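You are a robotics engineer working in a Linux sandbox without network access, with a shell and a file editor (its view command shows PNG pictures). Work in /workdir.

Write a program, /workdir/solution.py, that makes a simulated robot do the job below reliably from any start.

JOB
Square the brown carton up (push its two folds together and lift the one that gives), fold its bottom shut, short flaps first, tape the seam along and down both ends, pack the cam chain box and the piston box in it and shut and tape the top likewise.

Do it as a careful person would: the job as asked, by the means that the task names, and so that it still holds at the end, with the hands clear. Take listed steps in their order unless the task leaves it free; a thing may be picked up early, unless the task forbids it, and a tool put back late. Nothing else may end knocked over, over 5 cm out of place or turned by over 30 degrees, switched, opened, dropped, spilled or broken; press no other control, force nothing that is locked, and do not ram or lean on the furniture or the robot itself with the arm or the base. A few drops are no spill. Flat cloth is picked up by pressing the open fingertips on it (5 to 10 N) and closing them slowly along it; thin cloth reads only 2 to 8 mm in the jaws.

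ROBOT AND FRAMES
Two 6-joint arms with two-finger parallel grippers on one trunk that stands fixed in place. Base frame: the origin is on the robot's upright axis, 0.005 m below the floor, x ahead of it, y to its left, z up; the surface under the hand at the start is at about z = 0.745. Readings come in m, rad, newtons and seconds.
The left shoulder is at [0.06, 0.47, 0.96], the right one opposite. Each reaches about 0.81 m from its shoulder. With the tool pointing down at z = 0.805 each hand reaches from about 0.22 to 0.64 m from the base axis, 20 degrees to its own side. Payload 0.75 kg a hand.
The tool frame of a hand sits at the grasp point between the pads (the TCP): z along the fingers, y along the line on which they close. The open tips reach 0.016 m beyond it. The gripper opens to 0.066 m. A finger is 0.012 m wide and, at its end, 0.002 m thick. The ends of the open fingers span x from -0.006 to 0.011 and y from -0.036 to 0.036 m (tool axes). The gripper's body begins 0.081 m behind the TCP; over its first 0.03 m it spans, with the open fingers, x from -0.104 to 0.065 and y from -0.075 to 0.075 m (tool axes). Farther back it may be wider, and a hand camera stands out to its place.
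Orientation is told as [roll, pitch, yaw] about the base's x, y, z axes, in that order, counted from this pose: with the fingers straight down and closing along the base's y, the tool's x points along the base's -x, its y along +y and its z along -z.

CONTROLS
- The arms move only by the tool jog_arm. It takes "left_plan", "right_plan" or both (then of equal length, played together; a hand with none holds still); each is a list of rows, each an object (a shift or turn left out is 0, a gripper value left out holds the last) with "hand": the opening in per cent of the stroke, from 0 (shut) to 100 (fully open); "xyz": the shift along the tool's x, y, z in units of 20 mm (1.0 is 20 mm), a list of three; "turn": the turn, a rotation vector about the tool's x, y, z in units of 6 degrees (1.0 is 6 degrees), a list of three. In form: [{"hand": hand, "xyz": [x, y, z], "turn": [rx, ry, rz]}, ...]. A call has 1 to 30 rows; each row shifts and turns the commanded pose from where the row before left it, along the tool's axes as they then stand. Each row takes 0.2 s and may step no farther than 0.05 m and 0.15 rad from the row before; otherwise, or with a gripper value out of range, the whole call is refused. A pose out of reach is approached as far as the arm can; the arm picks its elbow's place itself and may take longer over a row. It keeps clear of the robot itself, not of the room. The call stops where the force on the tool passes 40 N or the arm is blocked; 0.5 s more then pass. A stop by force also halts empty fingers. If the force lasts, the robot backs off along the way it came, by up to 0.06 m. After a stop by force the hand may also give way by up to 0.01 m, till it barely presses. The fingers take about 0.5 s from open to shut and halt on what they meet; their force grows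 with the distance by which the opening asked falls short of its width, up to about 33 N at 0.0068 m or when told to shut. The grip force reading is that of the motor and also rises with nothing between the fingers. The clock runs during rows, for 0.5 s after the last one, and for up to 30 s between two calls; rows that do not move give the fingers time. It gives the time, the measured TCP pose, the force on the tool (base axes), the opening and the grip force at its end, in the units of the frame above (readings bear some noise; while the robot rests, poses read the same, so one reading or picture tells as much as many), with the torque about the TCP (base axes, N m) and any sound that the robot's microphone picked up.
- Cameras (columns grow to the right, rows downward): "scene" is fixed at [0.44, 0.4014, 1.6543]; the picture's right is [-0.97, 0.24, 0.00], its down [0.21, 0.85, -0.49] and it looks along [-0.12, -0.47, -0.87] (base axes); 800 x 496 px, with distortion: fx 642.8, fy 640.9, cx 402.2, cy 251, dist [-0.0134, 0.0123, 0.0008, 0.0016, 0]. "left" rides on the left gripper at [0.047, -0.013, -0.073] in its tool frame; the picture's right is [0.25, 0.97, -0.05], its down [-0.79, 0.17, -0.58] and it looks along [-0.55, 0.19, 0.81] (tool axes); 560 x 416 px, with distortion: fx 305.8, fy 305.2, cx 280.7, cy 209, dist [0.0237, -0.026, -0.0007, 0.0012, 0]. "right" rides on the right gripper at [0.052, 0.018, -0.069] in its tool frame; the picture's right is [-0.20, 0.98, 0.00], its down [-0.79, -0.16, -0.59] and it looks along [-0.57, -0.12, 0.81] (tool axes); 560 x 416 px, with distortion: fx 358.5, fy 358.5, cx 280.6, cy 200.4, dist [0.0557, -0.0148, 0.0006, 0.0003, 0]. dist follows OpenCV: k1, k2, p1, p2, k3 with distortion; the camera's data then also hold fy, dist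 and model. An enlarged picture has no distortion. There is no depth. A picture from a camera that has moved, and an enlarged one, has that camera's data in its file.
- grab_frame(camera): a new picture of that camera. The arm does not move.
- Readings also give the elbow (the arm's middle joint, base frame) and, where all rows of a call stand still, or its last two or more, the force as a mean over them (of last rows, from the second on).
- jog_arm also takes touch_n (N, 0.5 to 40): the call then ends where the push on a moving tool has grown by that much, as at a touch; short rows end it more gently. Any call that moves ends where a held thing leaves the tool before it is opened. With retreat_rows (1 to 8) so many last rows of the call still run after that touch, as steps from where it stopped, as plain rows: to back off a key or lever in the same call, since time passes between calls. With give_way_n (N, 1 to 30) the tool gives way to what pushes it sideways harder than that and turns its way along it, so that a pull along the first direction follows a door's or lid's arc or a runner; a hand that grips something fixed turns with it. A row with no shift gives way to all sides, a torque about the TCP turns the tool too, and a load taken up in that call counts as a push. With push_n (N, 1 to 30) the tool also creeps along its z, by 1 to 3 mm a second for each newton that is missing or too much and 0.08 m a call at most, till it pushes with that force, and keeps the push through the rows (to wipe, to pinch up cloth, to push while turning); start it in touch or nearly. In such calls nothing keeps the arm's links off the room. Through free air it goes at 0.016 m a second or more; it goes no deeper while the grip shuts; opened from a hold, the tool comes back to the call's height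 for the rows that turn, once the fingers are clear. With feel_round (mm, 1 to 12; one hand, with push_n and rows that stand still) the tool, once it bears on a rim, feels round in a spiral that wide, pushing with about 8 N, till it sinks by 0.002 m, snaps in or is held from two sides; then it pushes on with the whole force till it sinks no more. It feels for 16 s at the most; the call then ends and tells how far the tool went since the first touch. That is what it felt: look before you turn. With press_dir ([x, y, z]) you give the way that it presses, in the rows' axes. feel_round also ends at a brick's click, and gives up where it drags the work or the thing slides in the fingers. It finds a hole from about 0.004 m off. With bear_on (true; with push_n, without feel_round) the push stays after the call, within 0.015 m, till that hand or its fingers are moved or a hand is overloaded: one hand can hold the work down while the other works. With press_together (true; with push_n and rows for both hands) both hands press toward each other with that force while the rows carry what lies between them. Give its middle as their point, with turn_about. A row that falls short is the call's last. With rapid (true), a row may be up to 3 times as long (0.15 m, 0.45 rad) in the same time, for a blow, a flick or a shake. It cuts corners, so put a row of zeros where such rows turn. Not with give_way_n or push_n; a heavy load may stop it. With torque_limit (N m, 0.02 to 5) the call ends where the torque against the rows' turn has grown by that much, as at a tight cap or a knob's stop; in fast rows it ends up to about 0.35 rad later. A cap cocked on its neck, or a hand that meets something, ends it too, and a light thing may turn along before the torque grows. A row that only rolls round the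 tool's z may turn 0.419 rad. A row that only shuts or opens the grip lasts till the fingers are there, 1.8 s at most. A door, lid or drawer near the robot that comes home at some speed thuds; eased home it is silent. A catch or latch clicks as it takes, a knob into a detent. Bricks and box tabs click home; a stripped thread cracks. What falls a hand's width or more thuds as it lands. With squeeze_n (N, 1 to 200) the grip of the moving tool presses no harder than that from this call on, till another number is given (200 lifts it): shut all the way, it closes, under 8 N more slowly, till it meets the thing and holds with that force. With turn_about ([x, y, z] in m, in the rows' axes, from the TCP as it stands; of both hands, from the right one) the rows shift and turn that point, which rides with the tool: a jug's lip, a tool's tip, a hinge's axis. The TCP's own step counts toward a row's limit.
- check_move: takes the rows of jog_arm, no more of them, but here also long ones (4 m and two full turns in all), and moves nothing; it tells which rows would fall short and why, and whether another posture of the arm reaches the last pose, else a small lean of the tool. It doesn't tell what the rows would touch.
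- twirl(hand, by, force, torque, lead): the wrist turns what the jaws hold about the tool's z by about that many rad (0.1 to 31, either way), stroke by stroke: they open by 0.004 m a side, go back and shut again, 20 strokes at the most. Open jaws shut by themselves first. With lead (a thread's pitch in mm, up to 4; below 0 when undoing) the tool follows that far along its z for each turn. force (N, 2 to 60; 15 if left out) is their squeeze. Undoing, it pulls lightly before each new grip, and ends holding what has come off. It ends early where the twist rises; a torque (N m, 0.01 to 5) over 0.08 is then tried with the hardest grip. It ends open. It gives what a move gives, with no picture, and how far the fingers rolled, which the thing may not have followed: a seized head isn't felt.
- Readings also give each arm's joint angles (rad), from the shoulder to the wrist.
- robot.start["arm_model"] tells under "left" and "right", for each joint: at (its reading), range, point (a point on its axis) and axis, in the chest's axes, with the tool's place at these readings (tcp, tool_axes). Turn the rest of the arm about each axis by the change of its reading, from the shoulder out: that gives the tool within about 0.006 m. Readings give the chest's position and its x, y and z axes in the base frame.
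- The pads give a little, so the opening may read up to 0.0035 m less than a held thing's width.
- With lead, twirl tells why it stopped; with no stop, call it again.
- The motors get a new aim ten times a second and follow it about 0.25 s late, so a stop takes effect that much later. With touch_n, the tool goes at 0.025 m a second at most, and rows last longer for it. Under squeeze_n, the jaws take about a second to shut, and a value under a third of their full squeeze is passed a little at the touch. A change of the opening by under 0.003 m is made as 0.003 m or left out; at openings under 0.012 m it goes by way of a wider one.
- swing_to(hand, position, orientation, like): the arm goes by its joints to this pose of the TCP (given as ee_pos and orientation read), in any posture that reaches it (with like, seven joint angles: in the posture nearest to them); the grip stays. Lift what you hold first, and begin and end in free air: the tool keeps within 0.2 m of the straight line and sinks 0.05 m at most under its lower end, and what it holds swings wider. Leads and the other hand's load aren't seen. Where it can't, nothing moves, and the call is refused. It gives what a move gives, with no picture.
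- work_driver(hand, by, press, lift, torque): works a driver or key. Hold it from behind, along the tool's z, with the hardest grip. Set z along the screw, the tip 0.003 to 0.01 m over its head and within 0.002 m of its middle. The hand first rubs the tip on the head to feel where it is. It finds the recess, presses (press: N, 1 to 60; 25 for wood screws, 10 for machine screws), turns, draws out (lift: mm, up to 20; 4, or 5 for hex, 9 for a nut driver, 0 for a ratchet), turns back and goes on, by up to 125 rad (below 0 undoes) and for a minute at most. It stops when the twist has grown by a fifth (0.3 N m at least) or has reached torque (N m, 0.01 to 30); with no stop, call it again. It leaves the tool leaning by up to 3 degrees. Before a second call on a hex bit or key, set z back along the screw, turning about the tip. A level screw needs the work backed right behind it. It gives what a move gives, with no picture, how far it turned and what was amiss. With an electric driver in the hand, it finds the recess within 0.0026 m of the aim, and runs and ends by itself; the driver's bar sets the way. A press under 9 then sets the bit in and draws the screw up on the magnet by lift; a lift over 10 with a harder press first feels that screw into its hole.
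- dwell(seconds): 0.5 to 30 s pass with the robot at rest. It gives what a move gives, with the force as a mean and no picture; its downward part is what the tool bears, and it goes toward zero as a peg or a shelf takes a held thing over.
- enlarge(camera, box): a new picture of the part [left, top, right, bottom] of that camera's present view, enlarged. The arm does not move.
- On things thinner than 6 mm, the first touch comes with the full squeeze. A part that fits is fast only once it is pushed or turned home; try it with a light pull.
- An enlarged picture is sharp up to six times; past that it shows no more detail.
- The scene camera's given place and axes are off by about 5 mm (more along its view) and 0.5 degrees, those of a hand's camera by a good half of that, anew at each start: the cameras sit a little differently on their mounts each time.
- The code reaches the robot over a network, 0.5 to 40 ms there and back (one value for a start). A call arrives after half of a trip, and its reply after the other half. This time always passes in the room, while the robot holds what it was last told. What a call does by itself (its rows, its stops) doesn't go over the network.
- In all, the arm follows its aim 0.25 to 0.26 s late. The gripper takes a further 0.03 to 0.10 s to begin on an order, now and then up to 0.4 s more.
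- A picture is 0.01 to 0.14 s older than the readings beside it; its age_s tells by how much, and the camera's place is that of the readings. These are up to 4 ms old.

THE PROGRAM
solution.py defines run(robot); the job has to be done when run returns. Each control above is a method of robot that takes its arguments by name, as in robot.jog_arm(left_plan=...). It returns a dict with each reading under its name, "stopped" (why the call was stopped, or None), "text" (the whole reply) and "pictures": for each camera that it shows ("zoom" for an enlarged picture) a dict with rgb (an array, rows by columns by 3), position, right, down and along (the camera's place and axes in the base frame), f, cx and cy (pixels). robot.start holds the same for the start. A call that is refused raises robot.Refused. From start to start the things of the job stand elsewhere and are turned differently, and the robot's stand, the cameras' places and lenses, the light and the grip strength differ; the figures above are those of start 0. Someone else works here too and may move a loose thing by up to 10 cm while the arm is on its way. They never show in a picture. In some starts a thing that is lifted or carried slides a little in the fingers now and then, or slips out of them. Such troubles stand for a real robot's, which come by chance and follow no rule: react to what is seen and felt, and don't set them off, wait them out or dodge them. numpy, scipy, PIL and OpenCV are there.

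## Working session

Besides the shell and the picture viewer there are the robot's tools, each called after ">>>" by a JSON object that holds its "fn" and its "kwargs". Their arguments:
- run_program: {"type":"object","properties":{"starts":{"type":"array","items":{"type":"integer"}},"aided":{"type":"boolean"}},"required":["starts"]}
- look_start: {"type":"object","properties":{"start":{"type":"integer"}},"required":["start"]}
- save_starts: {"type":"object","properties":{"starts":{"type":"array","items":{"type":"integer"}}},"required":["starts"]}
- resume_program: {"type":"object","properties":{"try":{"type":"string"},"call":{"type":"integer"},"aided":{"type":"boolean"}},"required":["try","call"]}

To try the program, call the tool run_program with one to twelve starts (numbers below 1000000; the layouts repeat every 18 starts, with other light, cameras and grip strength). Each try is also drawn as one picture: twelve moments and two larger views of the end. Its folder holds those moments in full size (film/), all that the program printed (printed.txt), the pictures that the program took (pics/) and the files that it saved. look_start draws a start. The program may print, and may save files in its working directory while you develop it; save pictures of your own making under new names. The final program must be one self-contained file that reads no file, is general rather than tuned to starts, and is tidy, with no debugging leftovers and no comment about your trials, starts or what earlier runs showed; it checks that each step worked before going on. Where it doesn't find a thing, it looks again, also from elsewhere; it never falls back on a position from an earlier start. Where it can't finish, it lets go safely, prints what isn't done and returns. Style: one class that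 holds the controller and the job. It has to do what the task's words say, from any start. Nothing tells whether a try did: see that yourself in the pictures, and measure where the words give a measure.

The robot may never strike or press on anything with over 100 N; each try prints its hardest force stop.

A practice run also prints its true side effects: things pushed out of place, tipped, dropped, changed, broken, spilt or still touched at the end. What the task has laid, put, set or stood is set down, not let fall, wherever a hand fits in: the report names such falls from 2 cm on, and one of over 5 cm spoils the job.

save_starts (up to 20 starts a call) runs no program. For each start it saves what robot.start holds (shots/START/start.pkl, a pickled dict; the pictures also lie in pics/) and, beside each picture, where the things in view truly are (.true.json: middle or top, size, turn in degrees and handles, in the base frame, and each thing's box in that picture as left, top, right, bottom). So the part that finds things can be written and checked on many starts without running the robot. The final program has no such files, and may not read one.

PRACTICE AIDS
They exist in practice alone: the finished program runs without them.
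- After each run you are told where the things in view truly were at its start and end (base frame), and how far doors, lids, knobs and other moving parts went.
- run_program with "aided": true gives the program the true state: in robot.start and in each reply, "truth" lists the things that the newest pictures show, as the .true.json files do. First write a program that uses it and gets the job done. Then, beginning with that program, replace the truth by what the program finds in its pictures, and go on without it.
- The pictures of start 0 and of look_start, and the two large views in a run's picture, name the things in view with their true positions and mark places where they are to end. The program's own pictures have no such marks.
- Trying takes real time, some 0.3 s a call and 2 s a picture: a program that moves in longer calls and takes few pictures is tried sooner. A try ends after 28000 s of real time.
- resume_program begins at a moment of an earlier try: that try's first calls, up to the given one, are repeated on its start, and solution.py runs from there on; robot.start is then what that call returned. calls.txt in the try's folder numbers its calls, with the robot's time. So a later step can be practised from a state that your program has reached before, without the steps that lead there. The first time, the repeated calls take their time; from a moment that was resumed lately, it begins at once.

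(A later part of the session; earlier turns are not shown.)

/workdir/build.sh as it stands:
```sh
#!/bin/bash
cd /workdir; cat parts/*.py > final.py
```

```bash
cd /workdir; cat sm.sh; cat launcher.py; ls
```

```text
#!/bin/bash
# summary of a dev run: troubles and weakest tape readings
for d in /workdir/runs/$1_start*; do echo "== ${d##*start} $(grep -o "tape([^)]*)" $d/log.txt | awk '{print $13,$14,$15,$16}' | tr '\n' ' ')"; grep -v "^MARK\|packed and taped" $d/log.txt | cut -c1-${2:-230}; done
import sys; sys.path.insert(0,'/workdir')
from dev import *
def run(robot): start(robot,giveup=6).run()
__pycache__
bak
brief.py
build.sh
ctl.py
design.py
dev.py
dry.py
ed.py
feas.py
final.py
fit.py
full.py
gauge.py
gauge2.py
gauge3.py
idf.py
idf2.py
job.py
kin.py
last.py
last.sh
launcher.py
lib.py
mont.py
parts
pics
runs
sfm.py
shots
sm.sh
solution.py
start0
t_box.py
t_box2.py
t_cal.py
t_depth.py
t_find.py
t_force.py
t_geo.py
t_gres.py
t_grip.py
t_grip0.py
t_lay.py
t_map.py
t_packed.py
t_park.py
t_park2.py
t_plan.py
t_scene.py
t_seq.py
t_survey.py
t_sw.py
t_tape.py
t_tub.py
t_zone.py
tab.py
tubmon.py
view
vw.py
```

```bash
cd /workdir; grep -c "packed and taped" runs/100_start*/log.txt; wc -l parts/*; cat parts/30_job.py
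```

```text
runs/100_start103/log.txt:1
runs/100_start111/log.txt:1
runs/100_start112/log.txt:1
runs/100_start113/log.txt:1
runs/100_start115/log.txt:1
runs/100_start118/log.txt:1
runs/100_start119/log.txt:1
runs/100_start121/log.txt:1
runs/100_start125/log.txt:1
runs/100_start127/log.txt:1
runs/100_start132/log.txt:1
runs/100_start133/log.txt:1
   244 parts/00_head.py
   274 parts/05_pictures.py
   279 parts/10_motion.py
   121 parts/15_cameras.py
   305 parts/20_vision.py
   622 parts/30_job.py
  1845 total
    # ------------------------------------------------------------------------------ the boxes
    def box_grasp(self, block, leans):
        """The left hand's way down to a box, leaning along it by one of these angles, or None."""
        middle, rotation, half = block
        tcp = level(middle) + (self.table + half[2] + 0.009) * Z
        outward = rotation[:, 0] * np.sign(rotation[:, 0] @ (tcp - SHOULDER["left"]))
        rotations = [frame(toward(-Z, along, lean), -along) for lean in leans for along in (outward, -outward)]
        return self.best_way("left", [[(tcp - 0.09 * rotation[:, 2], rotation), (tcp, rotation)] for rotation in rotations])

    def is_at_hand(self, block):
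        return norm(level(block[0] - SHOULDER["left"])) < 0.6 and self.box_grasp(block, (18,)) is not None

    def pick_box(self, name, leans):
        self.find(name)
        way = self.box_grasp(self.blocks[name], leans)
        if way is None:
            raise RuntimeError(f"the {name} is out of reach")
        self.travel("left", way, grip=100)
        half = self.blocks[name][2]
        self.move_to("left", shifted(way[1], (half[2] + 0.014) * way[1][1][:, 2] / way[1][1][2, 2]))
        self.confirm(name, ["left"])
        self.ease_down("left", way[1])
        self.grip("left", 0, squeeze=10)
        if abs(self.opening("left") - 2 * half[1]) > 0.008:
            self.grip("left", 100)
            raise RuntimeError(f"the fingers missed the {name}")
        self.carried["left"] = name, self.blocks.pop(name), way
        self.held["left"] = np.array([[x, 0, 0.009, norm(half[1:])] for x in (-0.03, 0, 0.03)])
        self.move_to("left", way[0])
        return half

    def release(self, hand, block=None):
        """Opens the fingers; what they held is now at this block, or else about where it was taken."""
        name, origin, _ = self.carried.pop(hand)
        self.blocks[name], self.held[hand], self.load[hand] = block or origin, np.zeros((0, 4)), (0, np.zeros(3))
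        self.grip(hand, 100)

    def work_room(self):
        """The blocks that the flat carton passes through, and those that the left hand needs beside the carton."""
        middle, rotation, half = self.blocks["carton"]
        place = self.open_place() + self.table * Z
        passage = [(*pose, half + vec(0.012, 0.012, 0.1)) for pose in between((middle, rotation), (place, rot(-Z * 90 * DEG)), 5)]
        return passage + [(place + (0.5 + low) * Z, np.eye(3), vec(ahead, aside, 0.5)) for ahead, aside, low in
                          ((0.155, 0.225, 0), (0.06, 0.37, 0), (0.075, 0.48, 0.042), (0.16, 0.38, 0.058))]

    def is_aside(self, block):
        """Whether a box is out of the way and within easy reach."""
        return all(distance(outline(block), room) > 0 for room in self.work_room()) and self.is_at_hand(block)

    def parkings(self, name, *others):
        """The best blocks for a box that is set aside, clear of these other things; the roomiest first."""
        here, _, half = self.blocks[name]
        near = [outline(self.blocks[other]) for other in ("carton", "leaflet", *others) if other in self.blocks]
        points, options = level(np.vstack([self.taken.data, *near])) + self.table * Z, []
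        askew = -50, -30, -12, 12, 30, 50  # a box in line with the arm could straighten the wrist
        for x, y, turn in itertools.product(np.arange(0.34, 0.63, 0.015), np.arange(0.09, 0.6, 0.015), askew):
            middle = vec(x, y, here[2])
            pose = middle, rot(Z * (heading(middle - SHOULDER["left"]) + turn * DEG))
            room = distance(points, (*pose, half + FINGER_ROOM))
            if room > 0.008:
                options.append((min(room, 0.035) - 0.02 * norm(middle - here), pose))
        blocks = ((*pose, half) for _, pose in sorted(options, key=lambda option: -option[0])
                  if all(self.is_aside((*shifted(pose, 0.008 * error), half)) for error in (X, -X, Y, -Y)))
        return list(itertools.islice(blocks, 80))

    def parking(self, name):
        """The best block for a box that is set aside, if possible one that leaves another for the other box."""
        other = next(box for box in BOXES if box != name)
        mine = self.parkings(name, other)
        if not mine:
            raise RuntimeError(f"there is no room for the {name}")
        theirs = self.parkings(other) if other in self.blocks and not self.is_aside(self.blocks[other]) else []
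        ranks = sorted(itertools.product(range(len(mine)), range(len(theirs))), key=norm)
        return next((mine[i] for i, j in ranks if distance(outline(mine[i]), (*theirs[j][:2], theirs[j][2] + FINGER_ROOM)) > 0.015), mine[0])

    def park_box(self, name):
        middle, rotation, _ = self.parking(name)
        half = self.pick_box(name, (18, 0, 30, 42))
        lean = np.arccos(-self.aim("left")[1][2, 2]) / DEG
        down = level(middle) + (self.table + half[2] + 0.009) * Z, frame(toward(-Z, rotation[:, 0], lean), -rotation[:, 0])
        self.travel("left", [shifted(down, 0.1 * Z), down])
        self.move_to("left", shifted(down, 0.07 * Z))
        self.ease_down("left", down)
        self.release("left", (down[0] - 0.009 * Z, rotation, half))
        self.move_by("left", 0.1 * Z)

    def is_over_carton(self, point):
        return (abs((point - self.middle) @ np.c_[self.u, self.v]) < (HALF_LENGTH, HALF_WIDTH)).all()

    def is_packed(self, name):
        """Whether a patch of the box's colour stands out from the carton's floor."""
        floor = np.array([level(self.middle) + along * self.u + across * self.v + (self.table + 0.035) * Z
                          for along in np.linspace(-0.11, 0.11, 45) for across in np.linspace(-0.075, 0.075, 31)])
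        for aside in (0, 0.04, -0.04):
            for view in self.look("left", self.middle - 0.1 * self.u + aside * self.v + 0.36 * Z, self.middle):
                pixels = project(view, floor)[0]
                clear = lookup(view.clear, pixels) > 0
                if clear.mean() > 0.6:
                    red, green, blue = np.log(lookup(cv2.blur(view.rgb, (3, 3)), pixels[clear]) + 6.0).T
                    hue, contrast = (blue - red, 0.85) if BOXES[name][1] == "blue" else (red - 2 * green + blue, 0.3)
                    return np.percentile(hue, 98) - np.median(hue) > contrast
        raise RuntimeError("the carton's floor is not to be seen")

    def lay_in(self, name, lean):
        """Lays a box along one side of the carton's floor, clear of where the short flaps swing.

        The gripper's body is nearly as wide as the carton, so it stays in the middle and the hand leans.
        """
        self.rest("right")
        self.look("right", self.middle + 0.3 * self.u - 0.15 * self.v + 0.32 * Z, self.middle)
        half = self.pick_box(name, (18,))
        rotation = rot(lean * DEG * self.u) @ frame(toward(-Z, self.u, 18), -self.u)
        height = 0.008 + (half[2] + 0.009) * np.cos(lean * DEG) + half[1] * abs(np.sin(lean * DEG))
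        down = level(self.middle) + 0.0955 * (rotation[:, 2] @ self.v) * self.v + (self.table + height) * Z, rotation
        way = [(down[0] + 0.21 * Z - 0.02 * self.u, rot(-22 * DEG * self.v) @ rotation), shifted(down, 0.06 * Z - 0.005 * self.u), down]
        self.travel("left", way)
        self.confirm("carton", ["right"])
        self.move_to("left", *way[1:], step=0.01)
        self.release("left")
        self.move_to("left", *way[1::-1], step=0.012)
        self.find("carton")

    def pack(self, name, lean):
        if not self.is_packed(name):
            self.lay_in(name, lean)
            if not self.is_packed(name):
                raise RuntimeError(f"the {name} is not in the carton")
        self.packed.add(name)
        del self.blocks[name]

    # ------------------------------------------------------------------------------ squaring up
    def open_place(self):
        """Where the flat carton is opened: both hands reach its folds there, and the gun is not in their way."""
        middle, rotation, half = self.gun_home
        return vec(self.bench_x, np.clip(middle[1] + abs(rotation[1]) @ half + 0.36, -0.075, -0.01), 0)

    def floor(self):
        """The middle of the wall that the lying carton rests on."""
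        return level(self.middle) - SHORT_WALL / 2 * np.cos(self.corner * DEG) * self.u + self.table * Z

    def drag_way(self, hand, press, shift, turn):
        """The hand's way that shifts and turns the flat carton by pressing on this point of it, or None."""
        points = [self.middle + shift * t + rot(Z * turn * t * t) @ press for t in np.linspace(0, 1, 7)]
        points = [points[0] + 0.06 * Z, *points, points[-1] + 0.06 * Z]
        outward = [rot(Z * aside * DEG) @ unit(level(points[0] - SHOULDER[hand])) for aside in (0, 30, -30)]
        return self.best_way(hand, [[tip_at(point, frame(toward(-Z, way, lean), -way)) for point in points] for lean in (15, 30, 45) for way in outward])

    def drag_flat(self):
        """Slides the flat carton under the fingertips to where both hands can reach its folds."""
        shift, turn = self.open_place() - level(self.middle), wrap(-90 * DEG - heading(self.u))
        presses = {"left": -0.18 * self.u - 0.04 * self.v, "right": 0.085 * self.u + 0.006 * Z}
        for press in presses.values():  # the hands keep off the deck
            press += np.clip(0.32 - self.middle[0] - press[0], 0, 0.12 - press @ self.v) * self.v
        ways = {hand: self.drag_way(hand, presses[hand], shift, turn) for hand in HANDS}
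        reach = 0.68 if norm(shift) > 0.05 else 0.72
        if not all(ways[hand] and norm(level(ways[hand][0][0] - SHOULDER[hand])) < reach for hand in HANDS):
            # The nearer hand first brings it within the other's reach.
            hand, shift, turn = "left" if self.middle[1] > 0 else "right", 0.6 * shift, 0
            ways = {hand: self.drag_way(hand, 0.003 * Z, shift, turn)}
        if not all(ways.values()):
            raise RuntimeError("the carton is out of reach")
        for hand, way in ways.items():
            self.travel(hand, way, grip=0)
        self.confirm("carton", HANDS)
        self.move({hand: [shifted(way[1], 0.008 * Z)] for hand, way in ways.items()}, step=0.008)
        self.press_down(ways, 0.003)
        for hand, way in ways.items():
            felt = (self.pose(hand)[0] - way[1][0]) * Z
            way[:-1] = [pressing(self.base[hand], shifted(pose, felt), -6 * Z) for pose in way[1:-1]]
        self.move(ways, step=0.008)
        self.place_carton(self.middle + shift, rot(Z * turn) @ self.u)
        self.find("carton")

    def open_folds(self):
        """Pushes the two folds together and lifts the right one along its arc till the walls stand upright."""
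        floor, u, v, start = self.floor(), self.u, self.v, self.corner
        rotation = {hand: frame(toward(-Z, SIDE[hand] * u, 45), -v) for hand in HANDS}
        raised = dict.fromkeys(HANDS, 0)  # by how much a hand must aim higher to meet its fold

        def at_fold(hand, push, angle=start, height=0):
            diagonal = LONG_WALL * u + SHORT_WALL * toward(u, Z, angle)
            point = push * u + 0.004 * Z if hand == "left" else diagonal - push * unit(diagonal) + 0.005 * Z
            return tip_at(floor - LONG_WALL / 2 * u + point + (height + raised[hand]) * Z, rotation[hand])

        for hand in HANDS:
            self.travel(hand, [at_fold(hand, -0.022, height=0.07), at_fold(hand, -0.022, 2), at_fold(hand, 0.01, 90)], grip=0)
        self.confirm("carton", HANDS)
        self.doubts = [("lying", corner, self.folds) for corner in (2, 25, 55, 90, 120)]
        self.move({hand: [at_fold(hand, -0.022)] for hand in HANDS}, step=0.008)
        if start < 5:  # the folds are only a few millimetres high, so each hand feels for the table first
            self.press_down(HANDS, 0.003)
            wanted = {hand: self.tip(hand)[2] + {"left": 0.003, "right": 0.009}[hand] for hand in HANDS}
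            raised = {hand: self.tip(hand)[2] - self.table - 0.0015 for hand in HANDS}
            for push in (-0.022, -0.016, -0.01, -0.005):
                self.move({hand: [at_fold(hand, push)] for hand in HANDS}, step=0.003)
                raised = {hand: raised[hand] + 0.6 * (wanted[hand] - self.tip(hand)[2]) for hand in HANDS}
        self.move({"left": [at_fold("left", 0.005)], "right": [at_fold("right", 0)]}, step=0.004)
        push = 0.006
        for angle in start + vec(0, 0, 1, 2, 3, 5, 8, 12, 18, 25, 32):  # pushes hard, but short of the arms' force stop
            self.move_to("right", at_fold("right", push, angle), step=0.004)
            if abs(norm(self.tip("right") - self.tip("left") - LONG_WALL * u) - SHORT_WALL + 0.002) > 0.011:
                self.move_to("right", *[at_fold("right", 0, back) for back in np.linspace(angle, start, 3)], step=0.005)
                self.move({hand: [at_fold(hand, -0.03)] for hand in HANDS}, step=0.005)
                raise RuntimeError("the folds do not give")
            spare = 28 - max(map(self.force, HANDS))
            push = min(push + np.clip(spare / 2000, -0.004, 0.005), np.interp(angle, (10, 30), (0.028, 0.015)))
        self.move_to("right", *[at_fold("right", 0.01, angle) for angle in np.linspace(start + 32, 90, 5)[1:]], step=0.008)
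        self.corner = 90
        self.place_carton(floor, u)

    def set_creases(self):
        """Leans the walls well past upright, so that they do not spring back flat."""
        floor, u, v = self.floor(), self.u, self.v

        def on_top(angle, press):
            return tip_at(floor - 0.06 * u + SHORT_WALL * toward(u, Z, angle) + (0.007 - press) * Z, frame(toward(-Z, u, 37), -v))

        self.move_by("left", 0.05 * Z - 0.04 * u)
        self.travel("left", [on_top(94, -0.04), on_top(94, 0), on_top(130, 0)])
        self.move_to("left", on_top(94, 0.005), step=0.008)
        self.move_by("right", -0.06 * self.aim("right")[1][:, 2], step=0.01)
        self.move_to("left", *[on_top(angle, 0.004) for angle in (105, 115, 123, 130)], step=0.008)
        self.dwell(3)
        self.move_to("left", *[on_top(angle, 0.003) for angle in (123, 115, 105, 92)], step=0.008)
        self.move_by("left", 0.05 * Z, step=0.008)
        self.corner = 97

    def square_up(self):
        self.open_folds()
        self.set_creases()
        self.find("carton")

    # ------------------------------------------------------------------------------ turning the carton
    def work_place(self):
        """Where the carton is shut, and its heading: askew, so that each hand has a side and an end to itself."""
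< truncated lines 255-370 >
...-------------------------------------------------------------- tape
    def gun_rotation(self, ahead, lean):
        """The hand's rotation with the gun nose down, its handle leaning so many degrees ahead."""
        return frame(np.cross(Z, ahead), toward(-Z, -ahead, lean)) @ self.gun_in_hand[1].T

    def gun_way(self, block):
        """The hand's way from the lying gun's handle till it stands on its nose; lifted level it would turn in the jaws."""
        middle, axes, _ = block
        tcp = middle + axes @ GUN_GRIP
        aside = unit(level(tcp - SHOULDER["right"])) * (8 * DEG + self.offset["right"][3])  # spares the forearm's stop
        grasp = tcp, rot(aside) @ axes @ GUN_IN_TOOL
        inside = (rot(Y * (aside @ axes[:, 1])) @ GUN_IN_TOOL).T
        self.gun_in_hand = -inside @ GUN_GRIP, inside
        toe = inside @ (GUN_TOE - GUN_GRIP)
        pivot = level(tcp + grasp[1] @ toe) + (self.table + 0.002) * Z
        upright = pivot, self.gun_rotation(rot(Z * 130 * DEG) @ unit(level(pivot - SHOULDER["right"])), 35)
        return [grasp] + [(pivot - rotation @ toe, rotation) for _, rotation in between(grasp, upright, 10)]

    def take_gun(self):
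        self.find("gun", hands=("right",))
        way_home, way = self.gun_way(self.gun_home), self.gun_way(self.blocks["gun"])
        inside = self.gun_in_hand[1]
        self.travel("right", [shifted(way[0], 0.08 * Z), *way], grip=80, wrist=-1)
        self.move_to("right", shifted(way[0], 0.043 * Z))
        self.confirm("gun", ["right"])
        self.ease_down("right", way[0])
        self.grip("right", 0)
        if abs(self.opening("right") - 2 * HANDLE_HALF[1]) > 0.005:
            self.grip("right", 100)
            raise RuntimeError("the fingers missed the gun's handle")
        del self.blocks["gun"]
        self.carried["right"] = "gun", self.gun_home, way_home
        self.move_to("right", *way[1:])
        self.load["right"] = 0.26, inside @ (0.02 * X - GUN_GRIP)
        cover = [(ROLL, 0.06), (ROLLER, 0.03), (vec(0.09, -0.03, 0), 0.035), (GUN_GRIP - 0.05 * X, 0.025), (GUN_GRIP - 0.09 * X, 0.025)]
        self.held["right"] = np.array([[*inside @ (place - GUN_GRIP), radius] for place, radius in cover])
        self.move_by("right", 0.08 * Z)

    def put_gun_back(self):
        way = self.carried["right"][2][::-1]
        self.travel("right", [shifted(way[0], 0.08 * Z), *way], wrist=-1)
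        self.move_to("right", way[0], step=0.01)
        self.load["right"] = 0, np.zeros(3)
        self.move_to("right", *way[1:])
        self.release("right")
        self.move_by("right", 0.08 * Z)

    def roller_in_hand(self):
        return self.gun_in_hand[0] + self.gun_in_hand[1] @ ROLLER

    def rolling(self, along, down, facing, lean, force=0, gap=0):
        """The pose with the gun's roller pressing with this force on the carton's outline along the seam.

        The point lies so far along u from the middle and down from the lid. The surface there faces so many
        degrees from up toward -u, the way that the gun goes.
        """
        normal, point, inside = toward(Z, -self.u, facing), self.roller_in_hand(), self.gun_in_hand[1]
        # If the gun has swerved away from the wrist, the hand makes up for only a part, lest the arm straighten.
        rotation = self.gun_rotation(-self.u, lean) @ rot(-Y * 0.6 * max(inside[2, 0], 0))
        if facing == 90 and lean > 50:  # the wrist is drawn in to spare the shoulder and, low down, lifted clear of the deck
            rotation = rot(-self.u * np.interp(self.middle[2], (0.783, 0.825), (12, 0)) * DEG) @ rotation @ rot(-Y * 3 * DEG)
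        gap += ROLLER_RADIUS + 0.5 * TAPE_HALF * abs(normal @ rotation @ inside[:, 2])
        roller = self.middle + along * self.u + (HALF_HEIGHT - down) * Z + gap * normal
        return pressing(self.base["right"], (roller - rotation @ point, rotation), -force * normal, point)

    def dab(self, place, force):
        """Presses the roller on an end, at a place as rolling takes it, and gives how far down it landed.

        The dab slants downward, since friction then helps the grip. By its miss the next one's aim is corrected.
        """
        along, down, facing, lean = place
        self.sounds = ""
        self.move_to("right", shifted(self.rolling(along, down - 0.006, facing, lean, gap=0.006), -self.miss),
                     shifted(self.rolling(*place, force), -self.miss), step=0.004, turn=0.03)
        self.find_grip()
        position, rotation = self.pose("right")
        miss = position + rotation @ self.roller_in_hand() - self.middle - (HALF_HEIGHT - down) * Z
        self.move_to("right", shifted(self.rolling(*place, gap=0.008), -self.miss), step=0.006)
        self.miss = np.clip(self.miss + 0.5 * (miss - (miss @ self.u) * self.u), -0.015, 0.015)
        return down - miss[2]

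    def dab_end(self, side, lean):
        """Sticks the tape on the far end (side 1) from below or on the near end (-1) from above. Tells whether any stuck.

        Each place is dabbed ever harder till the tape is heard, except by the edge, where it may lie already.
        """
        self.miss, least, most, stuck = -0.005 * Z, 3.5, 7.5, []
        for down in (0.051, 0.031, 0.012)[::side]:
            for force in np.arange(least, most, 0.5)[:None if down > 0.02 else 1]:
                if any(abs(depth - down) < 0.0075 for depth in stuck):
                    break
                depth = self.dab((side * HALF_LENGTH, min(down, 0.049), -side * 90, lean), force)
                if "rip" in self.sounds:
                    least, most, stuck = force, force + 2, stuck + [depth]
        return bool(stuck)

    def roll_on(self, *places):
        """Rolls the tape on along the lid, and presses again where it is not heard to run off."""
        for along in places:
            self.sounds = ""
            for force in (5, 6, 7, 8):
                self.move_to("right", self.rolling(along, 0, 0, 8, force), step=0.004)
                if "rip" in self.sounds:
                    break
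                self.move_to("right", self.rolling(along, 0, 0, 8, gap=0.006), step=0.004)
                self.find_grip()
            else:
                raise RuntimeError("the tape does not stick to the lid")

    def tape_seam(self):
        """Runs the tape up the far end, along the seam and down the near end, and cuts it there."""
        u, v, end, rolling = self.u, self.v, HALF_LENGTH, self.rolling
        # On the ends the gun lies as flat as the room allows: the grip can then press it hardest.
        far, near = np.interp(self.bench_x, BENCH_X, (-40, -56)), np.interp(self.middle[2], (0.783, 0.83), (64, 73))
        self.travel("right", [rolling(end, 0, -60, -30, gap=0.04), rolling(end, 0.04, -90, far, gap=0.012), rolling(0, 0, 0, 0),
                              rolling(-end, 0.04, 90, near, gap=0.012)], wrist=-1)
        self.find_grip()
        self.move_to("right", rolling(end, 0.025, -90, far, gap=0.015), step=0.012)
        if not self.dab_end(1, far):
            raise RuntimeError("the tape does not stick to the far end")
        self.move_to("right", rolling(end, 0, -55, -28, gap=0.012), rolling(end, 0, -20, 0, gap=0.014), step=0.008)
        self.find_grip()
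        self.move_to("right", rolling(end - 0.012, 0, 0, 8, gap=0.006), rolling(end - 0.012, 0, 0, 8, 5), step=0.004, turn=0.03)
        self.find_grip()
        self.roll_on(0.078, 0.044, 0.012)
        beside = frame(0.55 * u - 0.55 * v - 0.63 * Z, -Z)
        self.move_by("left", 0.05 * Z)
        self.move_to("left", shifted(self.aim("left"), 0.11 * v - 0.02 * u), self.on_lid(-0.04, 0.12, 0.035, beside), grip=0)
        self.roll_on(-0.022, -0.055)
        hold = self.on_lid(0.04, 0.058, 0, beside)
        self.move_to("left", shifted(hold, 0.025 * Z))
        self.move_to("left", hold, pressing(self.base["left"], hold, -11 * Z), step=0.006)
        self.roll_on(-0.085, 0.009 - end)
        self.move_to("right", rolling(0.01 - end, 0, 0, 10, gap=0.006), rolling(-end, 0, 30, 35, gap=0.014),
                     rolling(-end, 0, 60, near - 4, gap=0.014), step=0.008)
        self.find_grip()
        self.dab_end(-1, near)
        self.sounds = ""
        self.move_to("right", rolling(-end, 0.03, 90, 42, gap=0.008), step=0.008, turn=0.03)
        for lean in range(39, 23, -3):
            self.find_grip()
            self.move_to("right", rolling(-end, 0.038, 90, lean, 3), step=0.004, turn=0.03)
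            if "snap" in self.sounds:
                break
        self.move_to("right", rolling(-end, 0.035, 90, lean, gap=0.025), rolling(-end, 0, 70, 30, gap=0.06), step=0.008)
        self.move_to("left", hold, shifted(hold, 0.035 * Z), step=0.012)

    def shut_and_tape(self):
        self.fold_long_flaps()
        self.take_gun()
        self.tape_seam()
        if not self.attempt(self.put_gun_back):
            self.clear_hands()
        views = self.find("carton")
        for hand in HANDS:
            end = self.middle - SIDE[hand] * HALF_LENGTH * self.u + 0.04 * Z
            views += self.look(hand, end - 0.15 * SIDE[hand] * self.u - 0.04 * self.v + 0.24 * Z, end)
        if (self.tape_shows(views) < 0.1).any():
            raise RuntimeError("the tape does not run all along the seam and down both ends")
        self.taped.add(self.posture)
        self.folds[0] = 90
        self.place_carton(self.middle, self.u)

    # ------------------------------------------------------------------------------ the job
    def stages(self):
        """The job's stages in their order, each a list of steps: its preparations and last its aim.

        A step is what it is called, whether it is done, and what does it.
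        """
        def placing(place, slack):
            return "placing the carton", lambda: self.is_at(*place(), slack), lambda: self.shift_carton(*place())

        def turning(what, posture):
            return what, lambda: self.posture == posture, lambda: self.quarter_turn(posture)

        def parking(name):
            return f"setting the {name} aside", lambda: self.is_aside(self.blocks[name]), lambda: self.park_box(name)

        def packing(name, lean):
            yield f"fetching the {name}", lambda: self.is_at_hand(self.blocks[name]), lambda: self.park_box(name)
            yield f"packing the {name}", lambda: name in self.packed, lambda: self.pack(name, lean)

        def folding(side):
            return f"folding the {side}'s short flaps", lambda: self.folds[0, 1::2].min() > 82, self.fold_short_flaps

        def taping(side):
            return f"shutting and taping the {side}", lambda: side + " up" in self.taped, self.shut_and_tape

        flat = "placing the flat carton", lambda: self.corner > 5 or self.is_at(self.open_place(), -90 * DEG, 0.02), self.drag_flat
        return [[("finding the things", lambda: self.bench_x is not None, self.survey)],
                [parking("piston box"), parking("cam chain box"), flat, ("squaring the carton up", lambda: self.corner > 70, self.square_up)],
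                [turning("standing it bottom up", "bottom up")],
                [folding("bottom")],
                [folding("bottom"), placing(self.work_place, 0.012), taping("bottom")],
                [placing(self.turn_place, 0.025), turning("laying it on its side", "lying")],
                [turning("standing it top up", "top up")],
                [placing(self.work_place, 0.009), *packing("cam chain box", 20)],
                [placing(self.work_place, 0.015), *packing("piston box", -16)],
                [folding("top")],
                [folding("top"), placing(self.work_place, 0.015), taping("top")]]

    def withdraw(self, hand):
        """Backs the hand off the carton or whatever else it is close to."""
        for _ in range(3):
            position, rotation = self.aim(hand)
            if not self.load[hand][0] or (position - self.middle) @ self.u > -HALF_LENGTH:
                break
            upright = self.gun_rotation(-self.u, 25)  # lifted as it lies at the near end, the gun would overstretch the arm
            position = position + (rotation - upright) @ self.roller_in_hand() + 0.015 * (Z - self.u)
            if self.attempt(self.move_to, hand, (position, upright), step=0.008, turn=0.05):
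                break
        position, rotation = self.aim(hand)
        inside = self.posture != "lying" and self.is_over_carton(position)
        back = 0.04 * Z if inside else 0.02 * unit(level(position - self.middle)) if hand in self.carried else -0.035 * rotation[:, 2]
        for shift in (back, *[0.04 * Z] * 5):
            balls = self.arm_balls(hand, self.goal[hand])
            if min(block_distance(balls, block).min() for block in self.blocks.values()) > 0.02 or not self.attempt(self.move_by, hand, shift):
                return

    def set_down(self, hand):
        """Puts what the hand holds back where it was taken."""
        name, _, way = self.carried[hand]
        if self.opening(hand) < 0.01:
            self.release(hand)
        elif name == "gun":
            self.put_gun_back()
        else:
            self.travel(hand, way)
            self.move_to(hand, way[1], step=0.012)
            self.release(hand)
            self.move_to(hand, way[0])

    def clear_hands(self):
        """Leaves the hands empty and out of the way."""
        self.dwell(1)
        self.anchor()
        if self.middle is not None:
            self.withdraw("right")
            self.withdraw("left")
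        for hand in ("left", "right") * 2:
            if hand not in self.carried or self.attempt(self.set_down, hand):
                self.attempt(self.rest, hand)

    def attempt(self, action, *arguments, **options):
        """Runs an action and tells whether it went through."""
        try:
            action(*arguments, **options)
        except (RuntimeError, self.robot.Refused) as trouble:
            print(f"Trouble: {trouble}.")
            return False
        return True

    def work_through(self, steps):
        """Does a stage, starting again from what is seen after any trouble. Tells whether its aim was reached."""
        tries, reached = [0] * len(steps), steps[-1][1]
        while not reached() and tries[-1] < TRIES and not self.carried:
            due = next(k for k, (_, done, _) in enumerate(steps) if tries[k] < TRIES and not done())
            tries[due] += 1
            if not self.attempt(steps[due][2]):
                self.clear_hands()
                if self.bench_x is not None and not any(self.attempt(self.find, "carton") for _ in range(2)):
                    return False
        return reached()

    def run(self):
        left_over = [steps[-1][0] for steps in itertools.dropwhile(self.work_through, self.stages())]
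        self.clear_hands()
        print("Not done: " + "; ".join(left_over) + "." if left_over else "The carton is packed and taped.")


def run(robot):
    CartonPacker(robot).run()
```

```bash
cd /workdir; diff -r parts bak/parts_100 && echo same; ./build.sh; sed -n '1393p;1423p' final.py; ls runs/100_start118; grep -n "stopped\|limit" runs/100_start118/calls.txt | head; grep -n "stopped\|limit" runs/100_start125/calls.txt | head
```

```text
same
        self.move(ways, step=0.008)
            self.move_to("right", at_fold("right", push, angle), step=0.004)
calls.txt
film
film.png
log.txt
marks.pkl
pics
printed.txt
solution.py
start.pkl
v00_fail.png
views.pkl
```

```bash
cd /workdir; sed -n 250,375p parts/30_job.py
```

```text
        for hand in ("right", "left"):
            touches = [clamp(hand, station) for station in stations]
            (first, inward), (last, back) = touches[0], touches[-1]
            ways[hand] = [shifted(first, 0.03 * Z - 0.035 * inward), shifted(first, -0.02 * inward), first,
                          *[pressing(self.base[hand], pose, force * direction) for pose, direction in touches],
                          last, shifted(last, -0.012 * back), shifted(last, 0.045 * Z - 0.035 * back)]
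            self.travel(hand, ways[hand], grip=100)
        self.confirm("carton", HANDS)
        self.move({hand: way[1:4] for hand, way in ways.items()}, step=0.005)
        self.move({hand: way[4:-3] for hand, way in ways.items()}, step=0.008, turn=0.08)
        self.move({hand: way[-3:] for hand, way in ways.items()}, step=0.006)

    def shift_carton(self, place, yaw):
        """Slides the carton to this place and heading, with two opposite corners caught between the open fingers."""

        def clamp(hand, station):
            share, lift = station
            axes = rot(Z * (heading(self.u) + share * wrap(yaw - heading(self.u))))
            inward, aside = SIDE[hand] * axes[:, 0], SIDE[hand] * axes[:, 1]
            corner = self.middle + share * level(place - self.middle) - HALF_LENGTH * inward + HALF_WIDTH * aside
            rotation = frame(toward(toward(inward, aside, -25), -Z, 36), -Z)
            return tip_at(corner + 0.011 * inward - 0.028 * aside + (0.03 + lift) * Z, rotation), toward(inward, aside, -25)

        self.clamp_and_move(clamp, [(0, 0), *[(share, 0.006) for share in np.linspace(0, 1, 7)], (1, 0)], force=4)
        self.place_carton(place, rot(Z * yaw) @ X)
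        self.find("carton")

    def quarter_turn(self, posture):
        """Rolls the carton about its length between the open hands: what faced the robot comes to face up."""
        rolls = (0, 90) if posture == "lying" else (-90, 0)  # the hands are level when the carton stands
        held = {"bottom up": vec(0, 0, 0.008), "lying": vec(0, -0.008, -0.01), "top up": vec(0, -0.028, 0.008)}[posture]
        place, yaw = self.turn_place()
        end = place + (self.table + MIDDLE_HEIGHT[posture]) * Z

        def clamp(hand, station):
            share, lifted = station
            axes = rot(Z * (heading(self.u) + share * wrap(yaw - heading(self.u))))
            point = self.middle + share * (end - self.middle) + axes @ rot(-X * share * 90 * DEG) @ held
            point = level(point) + (self.table + 0.2) * Z if lifted else point
            inward, roll = SIDE[hand] * axes[:, 0], np.interp(share, (0, 1), rolls)
            return tip_at(point - inward * HALF_LENGTH, rot(-axes[:, 0] * roll * DEG) @ frame(toward(inward, -Z, 6), -Z)), inward

        turned = posture, 90, self.folds[::-1] if posture == "lying" else self.folds
        self.doubts = [self.carton_state(), turned]
        self.clamp_and_move(clamp, [(0, False), *[(share, True) for share in np.linspace(0, 1, 10)], (1, False)], force=8)
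        self.posture, self.corner, self.folds = self.doubts.pop()
        self.place_carton(end, rot(Z * yaw) @ X)
        self.find("carton")

    # ------------------------------------------------------------------------------ flaps
    def on_flap(self, inward, hinge, angle, radius, rotation):
        """The pose with the fingertips on the outside of a flap that is folded by this angle."""
        return tip_at(self.middle + hinge + radius * toward(Z, inward, angle) + 0.003 * toward(-inward, Z, angle), rotation)

    def on_lid(self, along, across, height, rotation):
        return tip_at(self.middle + along * self.u + across * self.v + (HALF_HEIGHT + height) * Z, rotation)

    def fold_short_flaps(self):
        """Folds both at once, so that the pushes cancel, and far past level, since card springs back."""

        def push(hand, angle, radius=0.05):
            inward = SIDE[hand] * self.u
            rotation = frame(toward(inward, -Z, np.interp(angle, (0, 150), (60, 78))), -self.u)
            return self.on_flap(inward, 0.047 * Z - 0.1215 * inward, angle, radius, rotation)

        ways = {hand: [push(hand, -30, 0.06)] + [push(hand, angle) for angle in np.linspace(0, 150, 12)] for hand in HANDS}
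        for hand in HANDS:
            self.travel(hand, ways[hand], grip=100)
        self.confirm("carton", HANDS)
        self.doubts = [self.carton_state(), (self.posture, self.corner, np.array([(0, 45, 0, 45), self.folds[1]]))]
        self.folds[0, 1::2] = 88
        self.move(ways, step=0.007)
        self.dwell(25)
        self.move({hand: way[-2:5:-1] + [shifted(way[6], 0.07 * Z), shifted(way[6], 0.1 * Z + 0.06 * level(SHOULDER[hand] - self.middle))]
                   for hand, way in ways.items()}, step=0.01)
        self.find("carton")

    def fold_long_flaps(self):
        """Folds both at once and leaves the left hand holding them down, a finger on each."""
        u, v = self.u, self.v
        rotation = {"left": frame(0.45 * u - 0.5 * v - 0.75 * Z, -Z), "right": frame(toward(v, -Z, 38), -Z)}
        along = {"left": -0.01, "right": 0.005}
        ways = {hand: [self.on_flap(-SIDE[hand] * v, 0.05 * Z + SIDE[hand] * 0.087 * v + along[hand] * u, angle, 0.06, rotation[hand])
                       for angle in (-35, *np.linspace(-10, 91, 8))] for hand in HANDS}
        self.travel("left", ways["left"], grip=0)
        self.travel("right", ways["right"], grip=100)
        self.confirm("carton", HANDS)
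        self.move(ways, step=0.007)
        self.dwell(25)
        astride = frame(toward(-Z, toward(u, -v, 25), 45), -Z)
        self.move_to("left", *ways["left"][-2:3:-1], step=0.01)
        self.move_to("left", self.on_lid(-0.085, 0.04, 0.09, astride))
        self.move_to("left", self.on_lid(-0.085, 0.015, 0.075, astride), grip=100, step=0.005)
        self.move_to("left", self.on_lid(-0.085, 0, 0.03, astride), self.on_lid(-0.085, 0, -0.018, astride), step=0.006)
        self.move_by("right", 0.05 * Z - 0.03 * v + 0.02 * u)
        self.folds[0] = 90
        self.place_carton(self.middle, u)
        views = self.look("right", self.middle + 0.2 * u - 0.16 * v + 0.3 * Z, self.middle) + [self.snap("left"), self.snap("scene")]
        if not self.note("carton", views) or self.folds[0, ::2].min() < 80:
            raise RuntimeError("the long flaps are not down")

    # ------------------------------------------------------------------------------ tape
    def gun_rotation(self, ahead, lean):
        """The hand's rotation with the gun nose down, its handle leaning so many degrees ahead."""
        return frame(np.cross(Z, ahead), toward(-Z, -ahead, lean)) @ self.gun_in_hand[1].T

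    def gun_way(self, block):
        """The hand's way from the lying gun's handle till it stands on its nose; lifted level it would turn in the jaws."""
        middle, axes, _ = block
        tcp = middle + axes @ GUN_GRIP
        aside = unit(level(tcp - SHOULDER["right"])) * (8 * DEG + self.offset["right"][3])  # spares the forearm's stop
        grasp = tcp, rot(aside) @ axes @ GUN_IN_TOOL
        inside = (rot(Y * (aside @ axes[:, 1])) @ GUN_IN_TOOL).T
        self.gun_in_hand = -inside @ GUN_GRIP, inside
        toe = inside @ (GUN_TOE - GUN_GRIP)
        pivot = level(tcp + grasp[1] @ toe) + (self.table + 0.002) * Z
        upright = pivot, self.gun_rotation(rot(Z * 130 * DEG) @ unit(level(pivot - SHOULDER["right"])), 35)
        return [grasp] + [(pivot - rotation @ toe, rotation) for _, rotation in between(grasp, upright, 10)]

    def take_gun(self):
        self.find("gun", hands=("right",))
        way_home, way = self.gun_way(self.gun_home), self.gun_way(self.blocks["gun"])
        inside = self.gun_in_hand[1]
        self.travel("right", [shifted(way[0], 0.08 * Z), *way], grip=80, wrist=-1)
        self.move_to("right", shifted(way[0], 0.043 * Z))
        self.confirm("gun", ["right"])
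```

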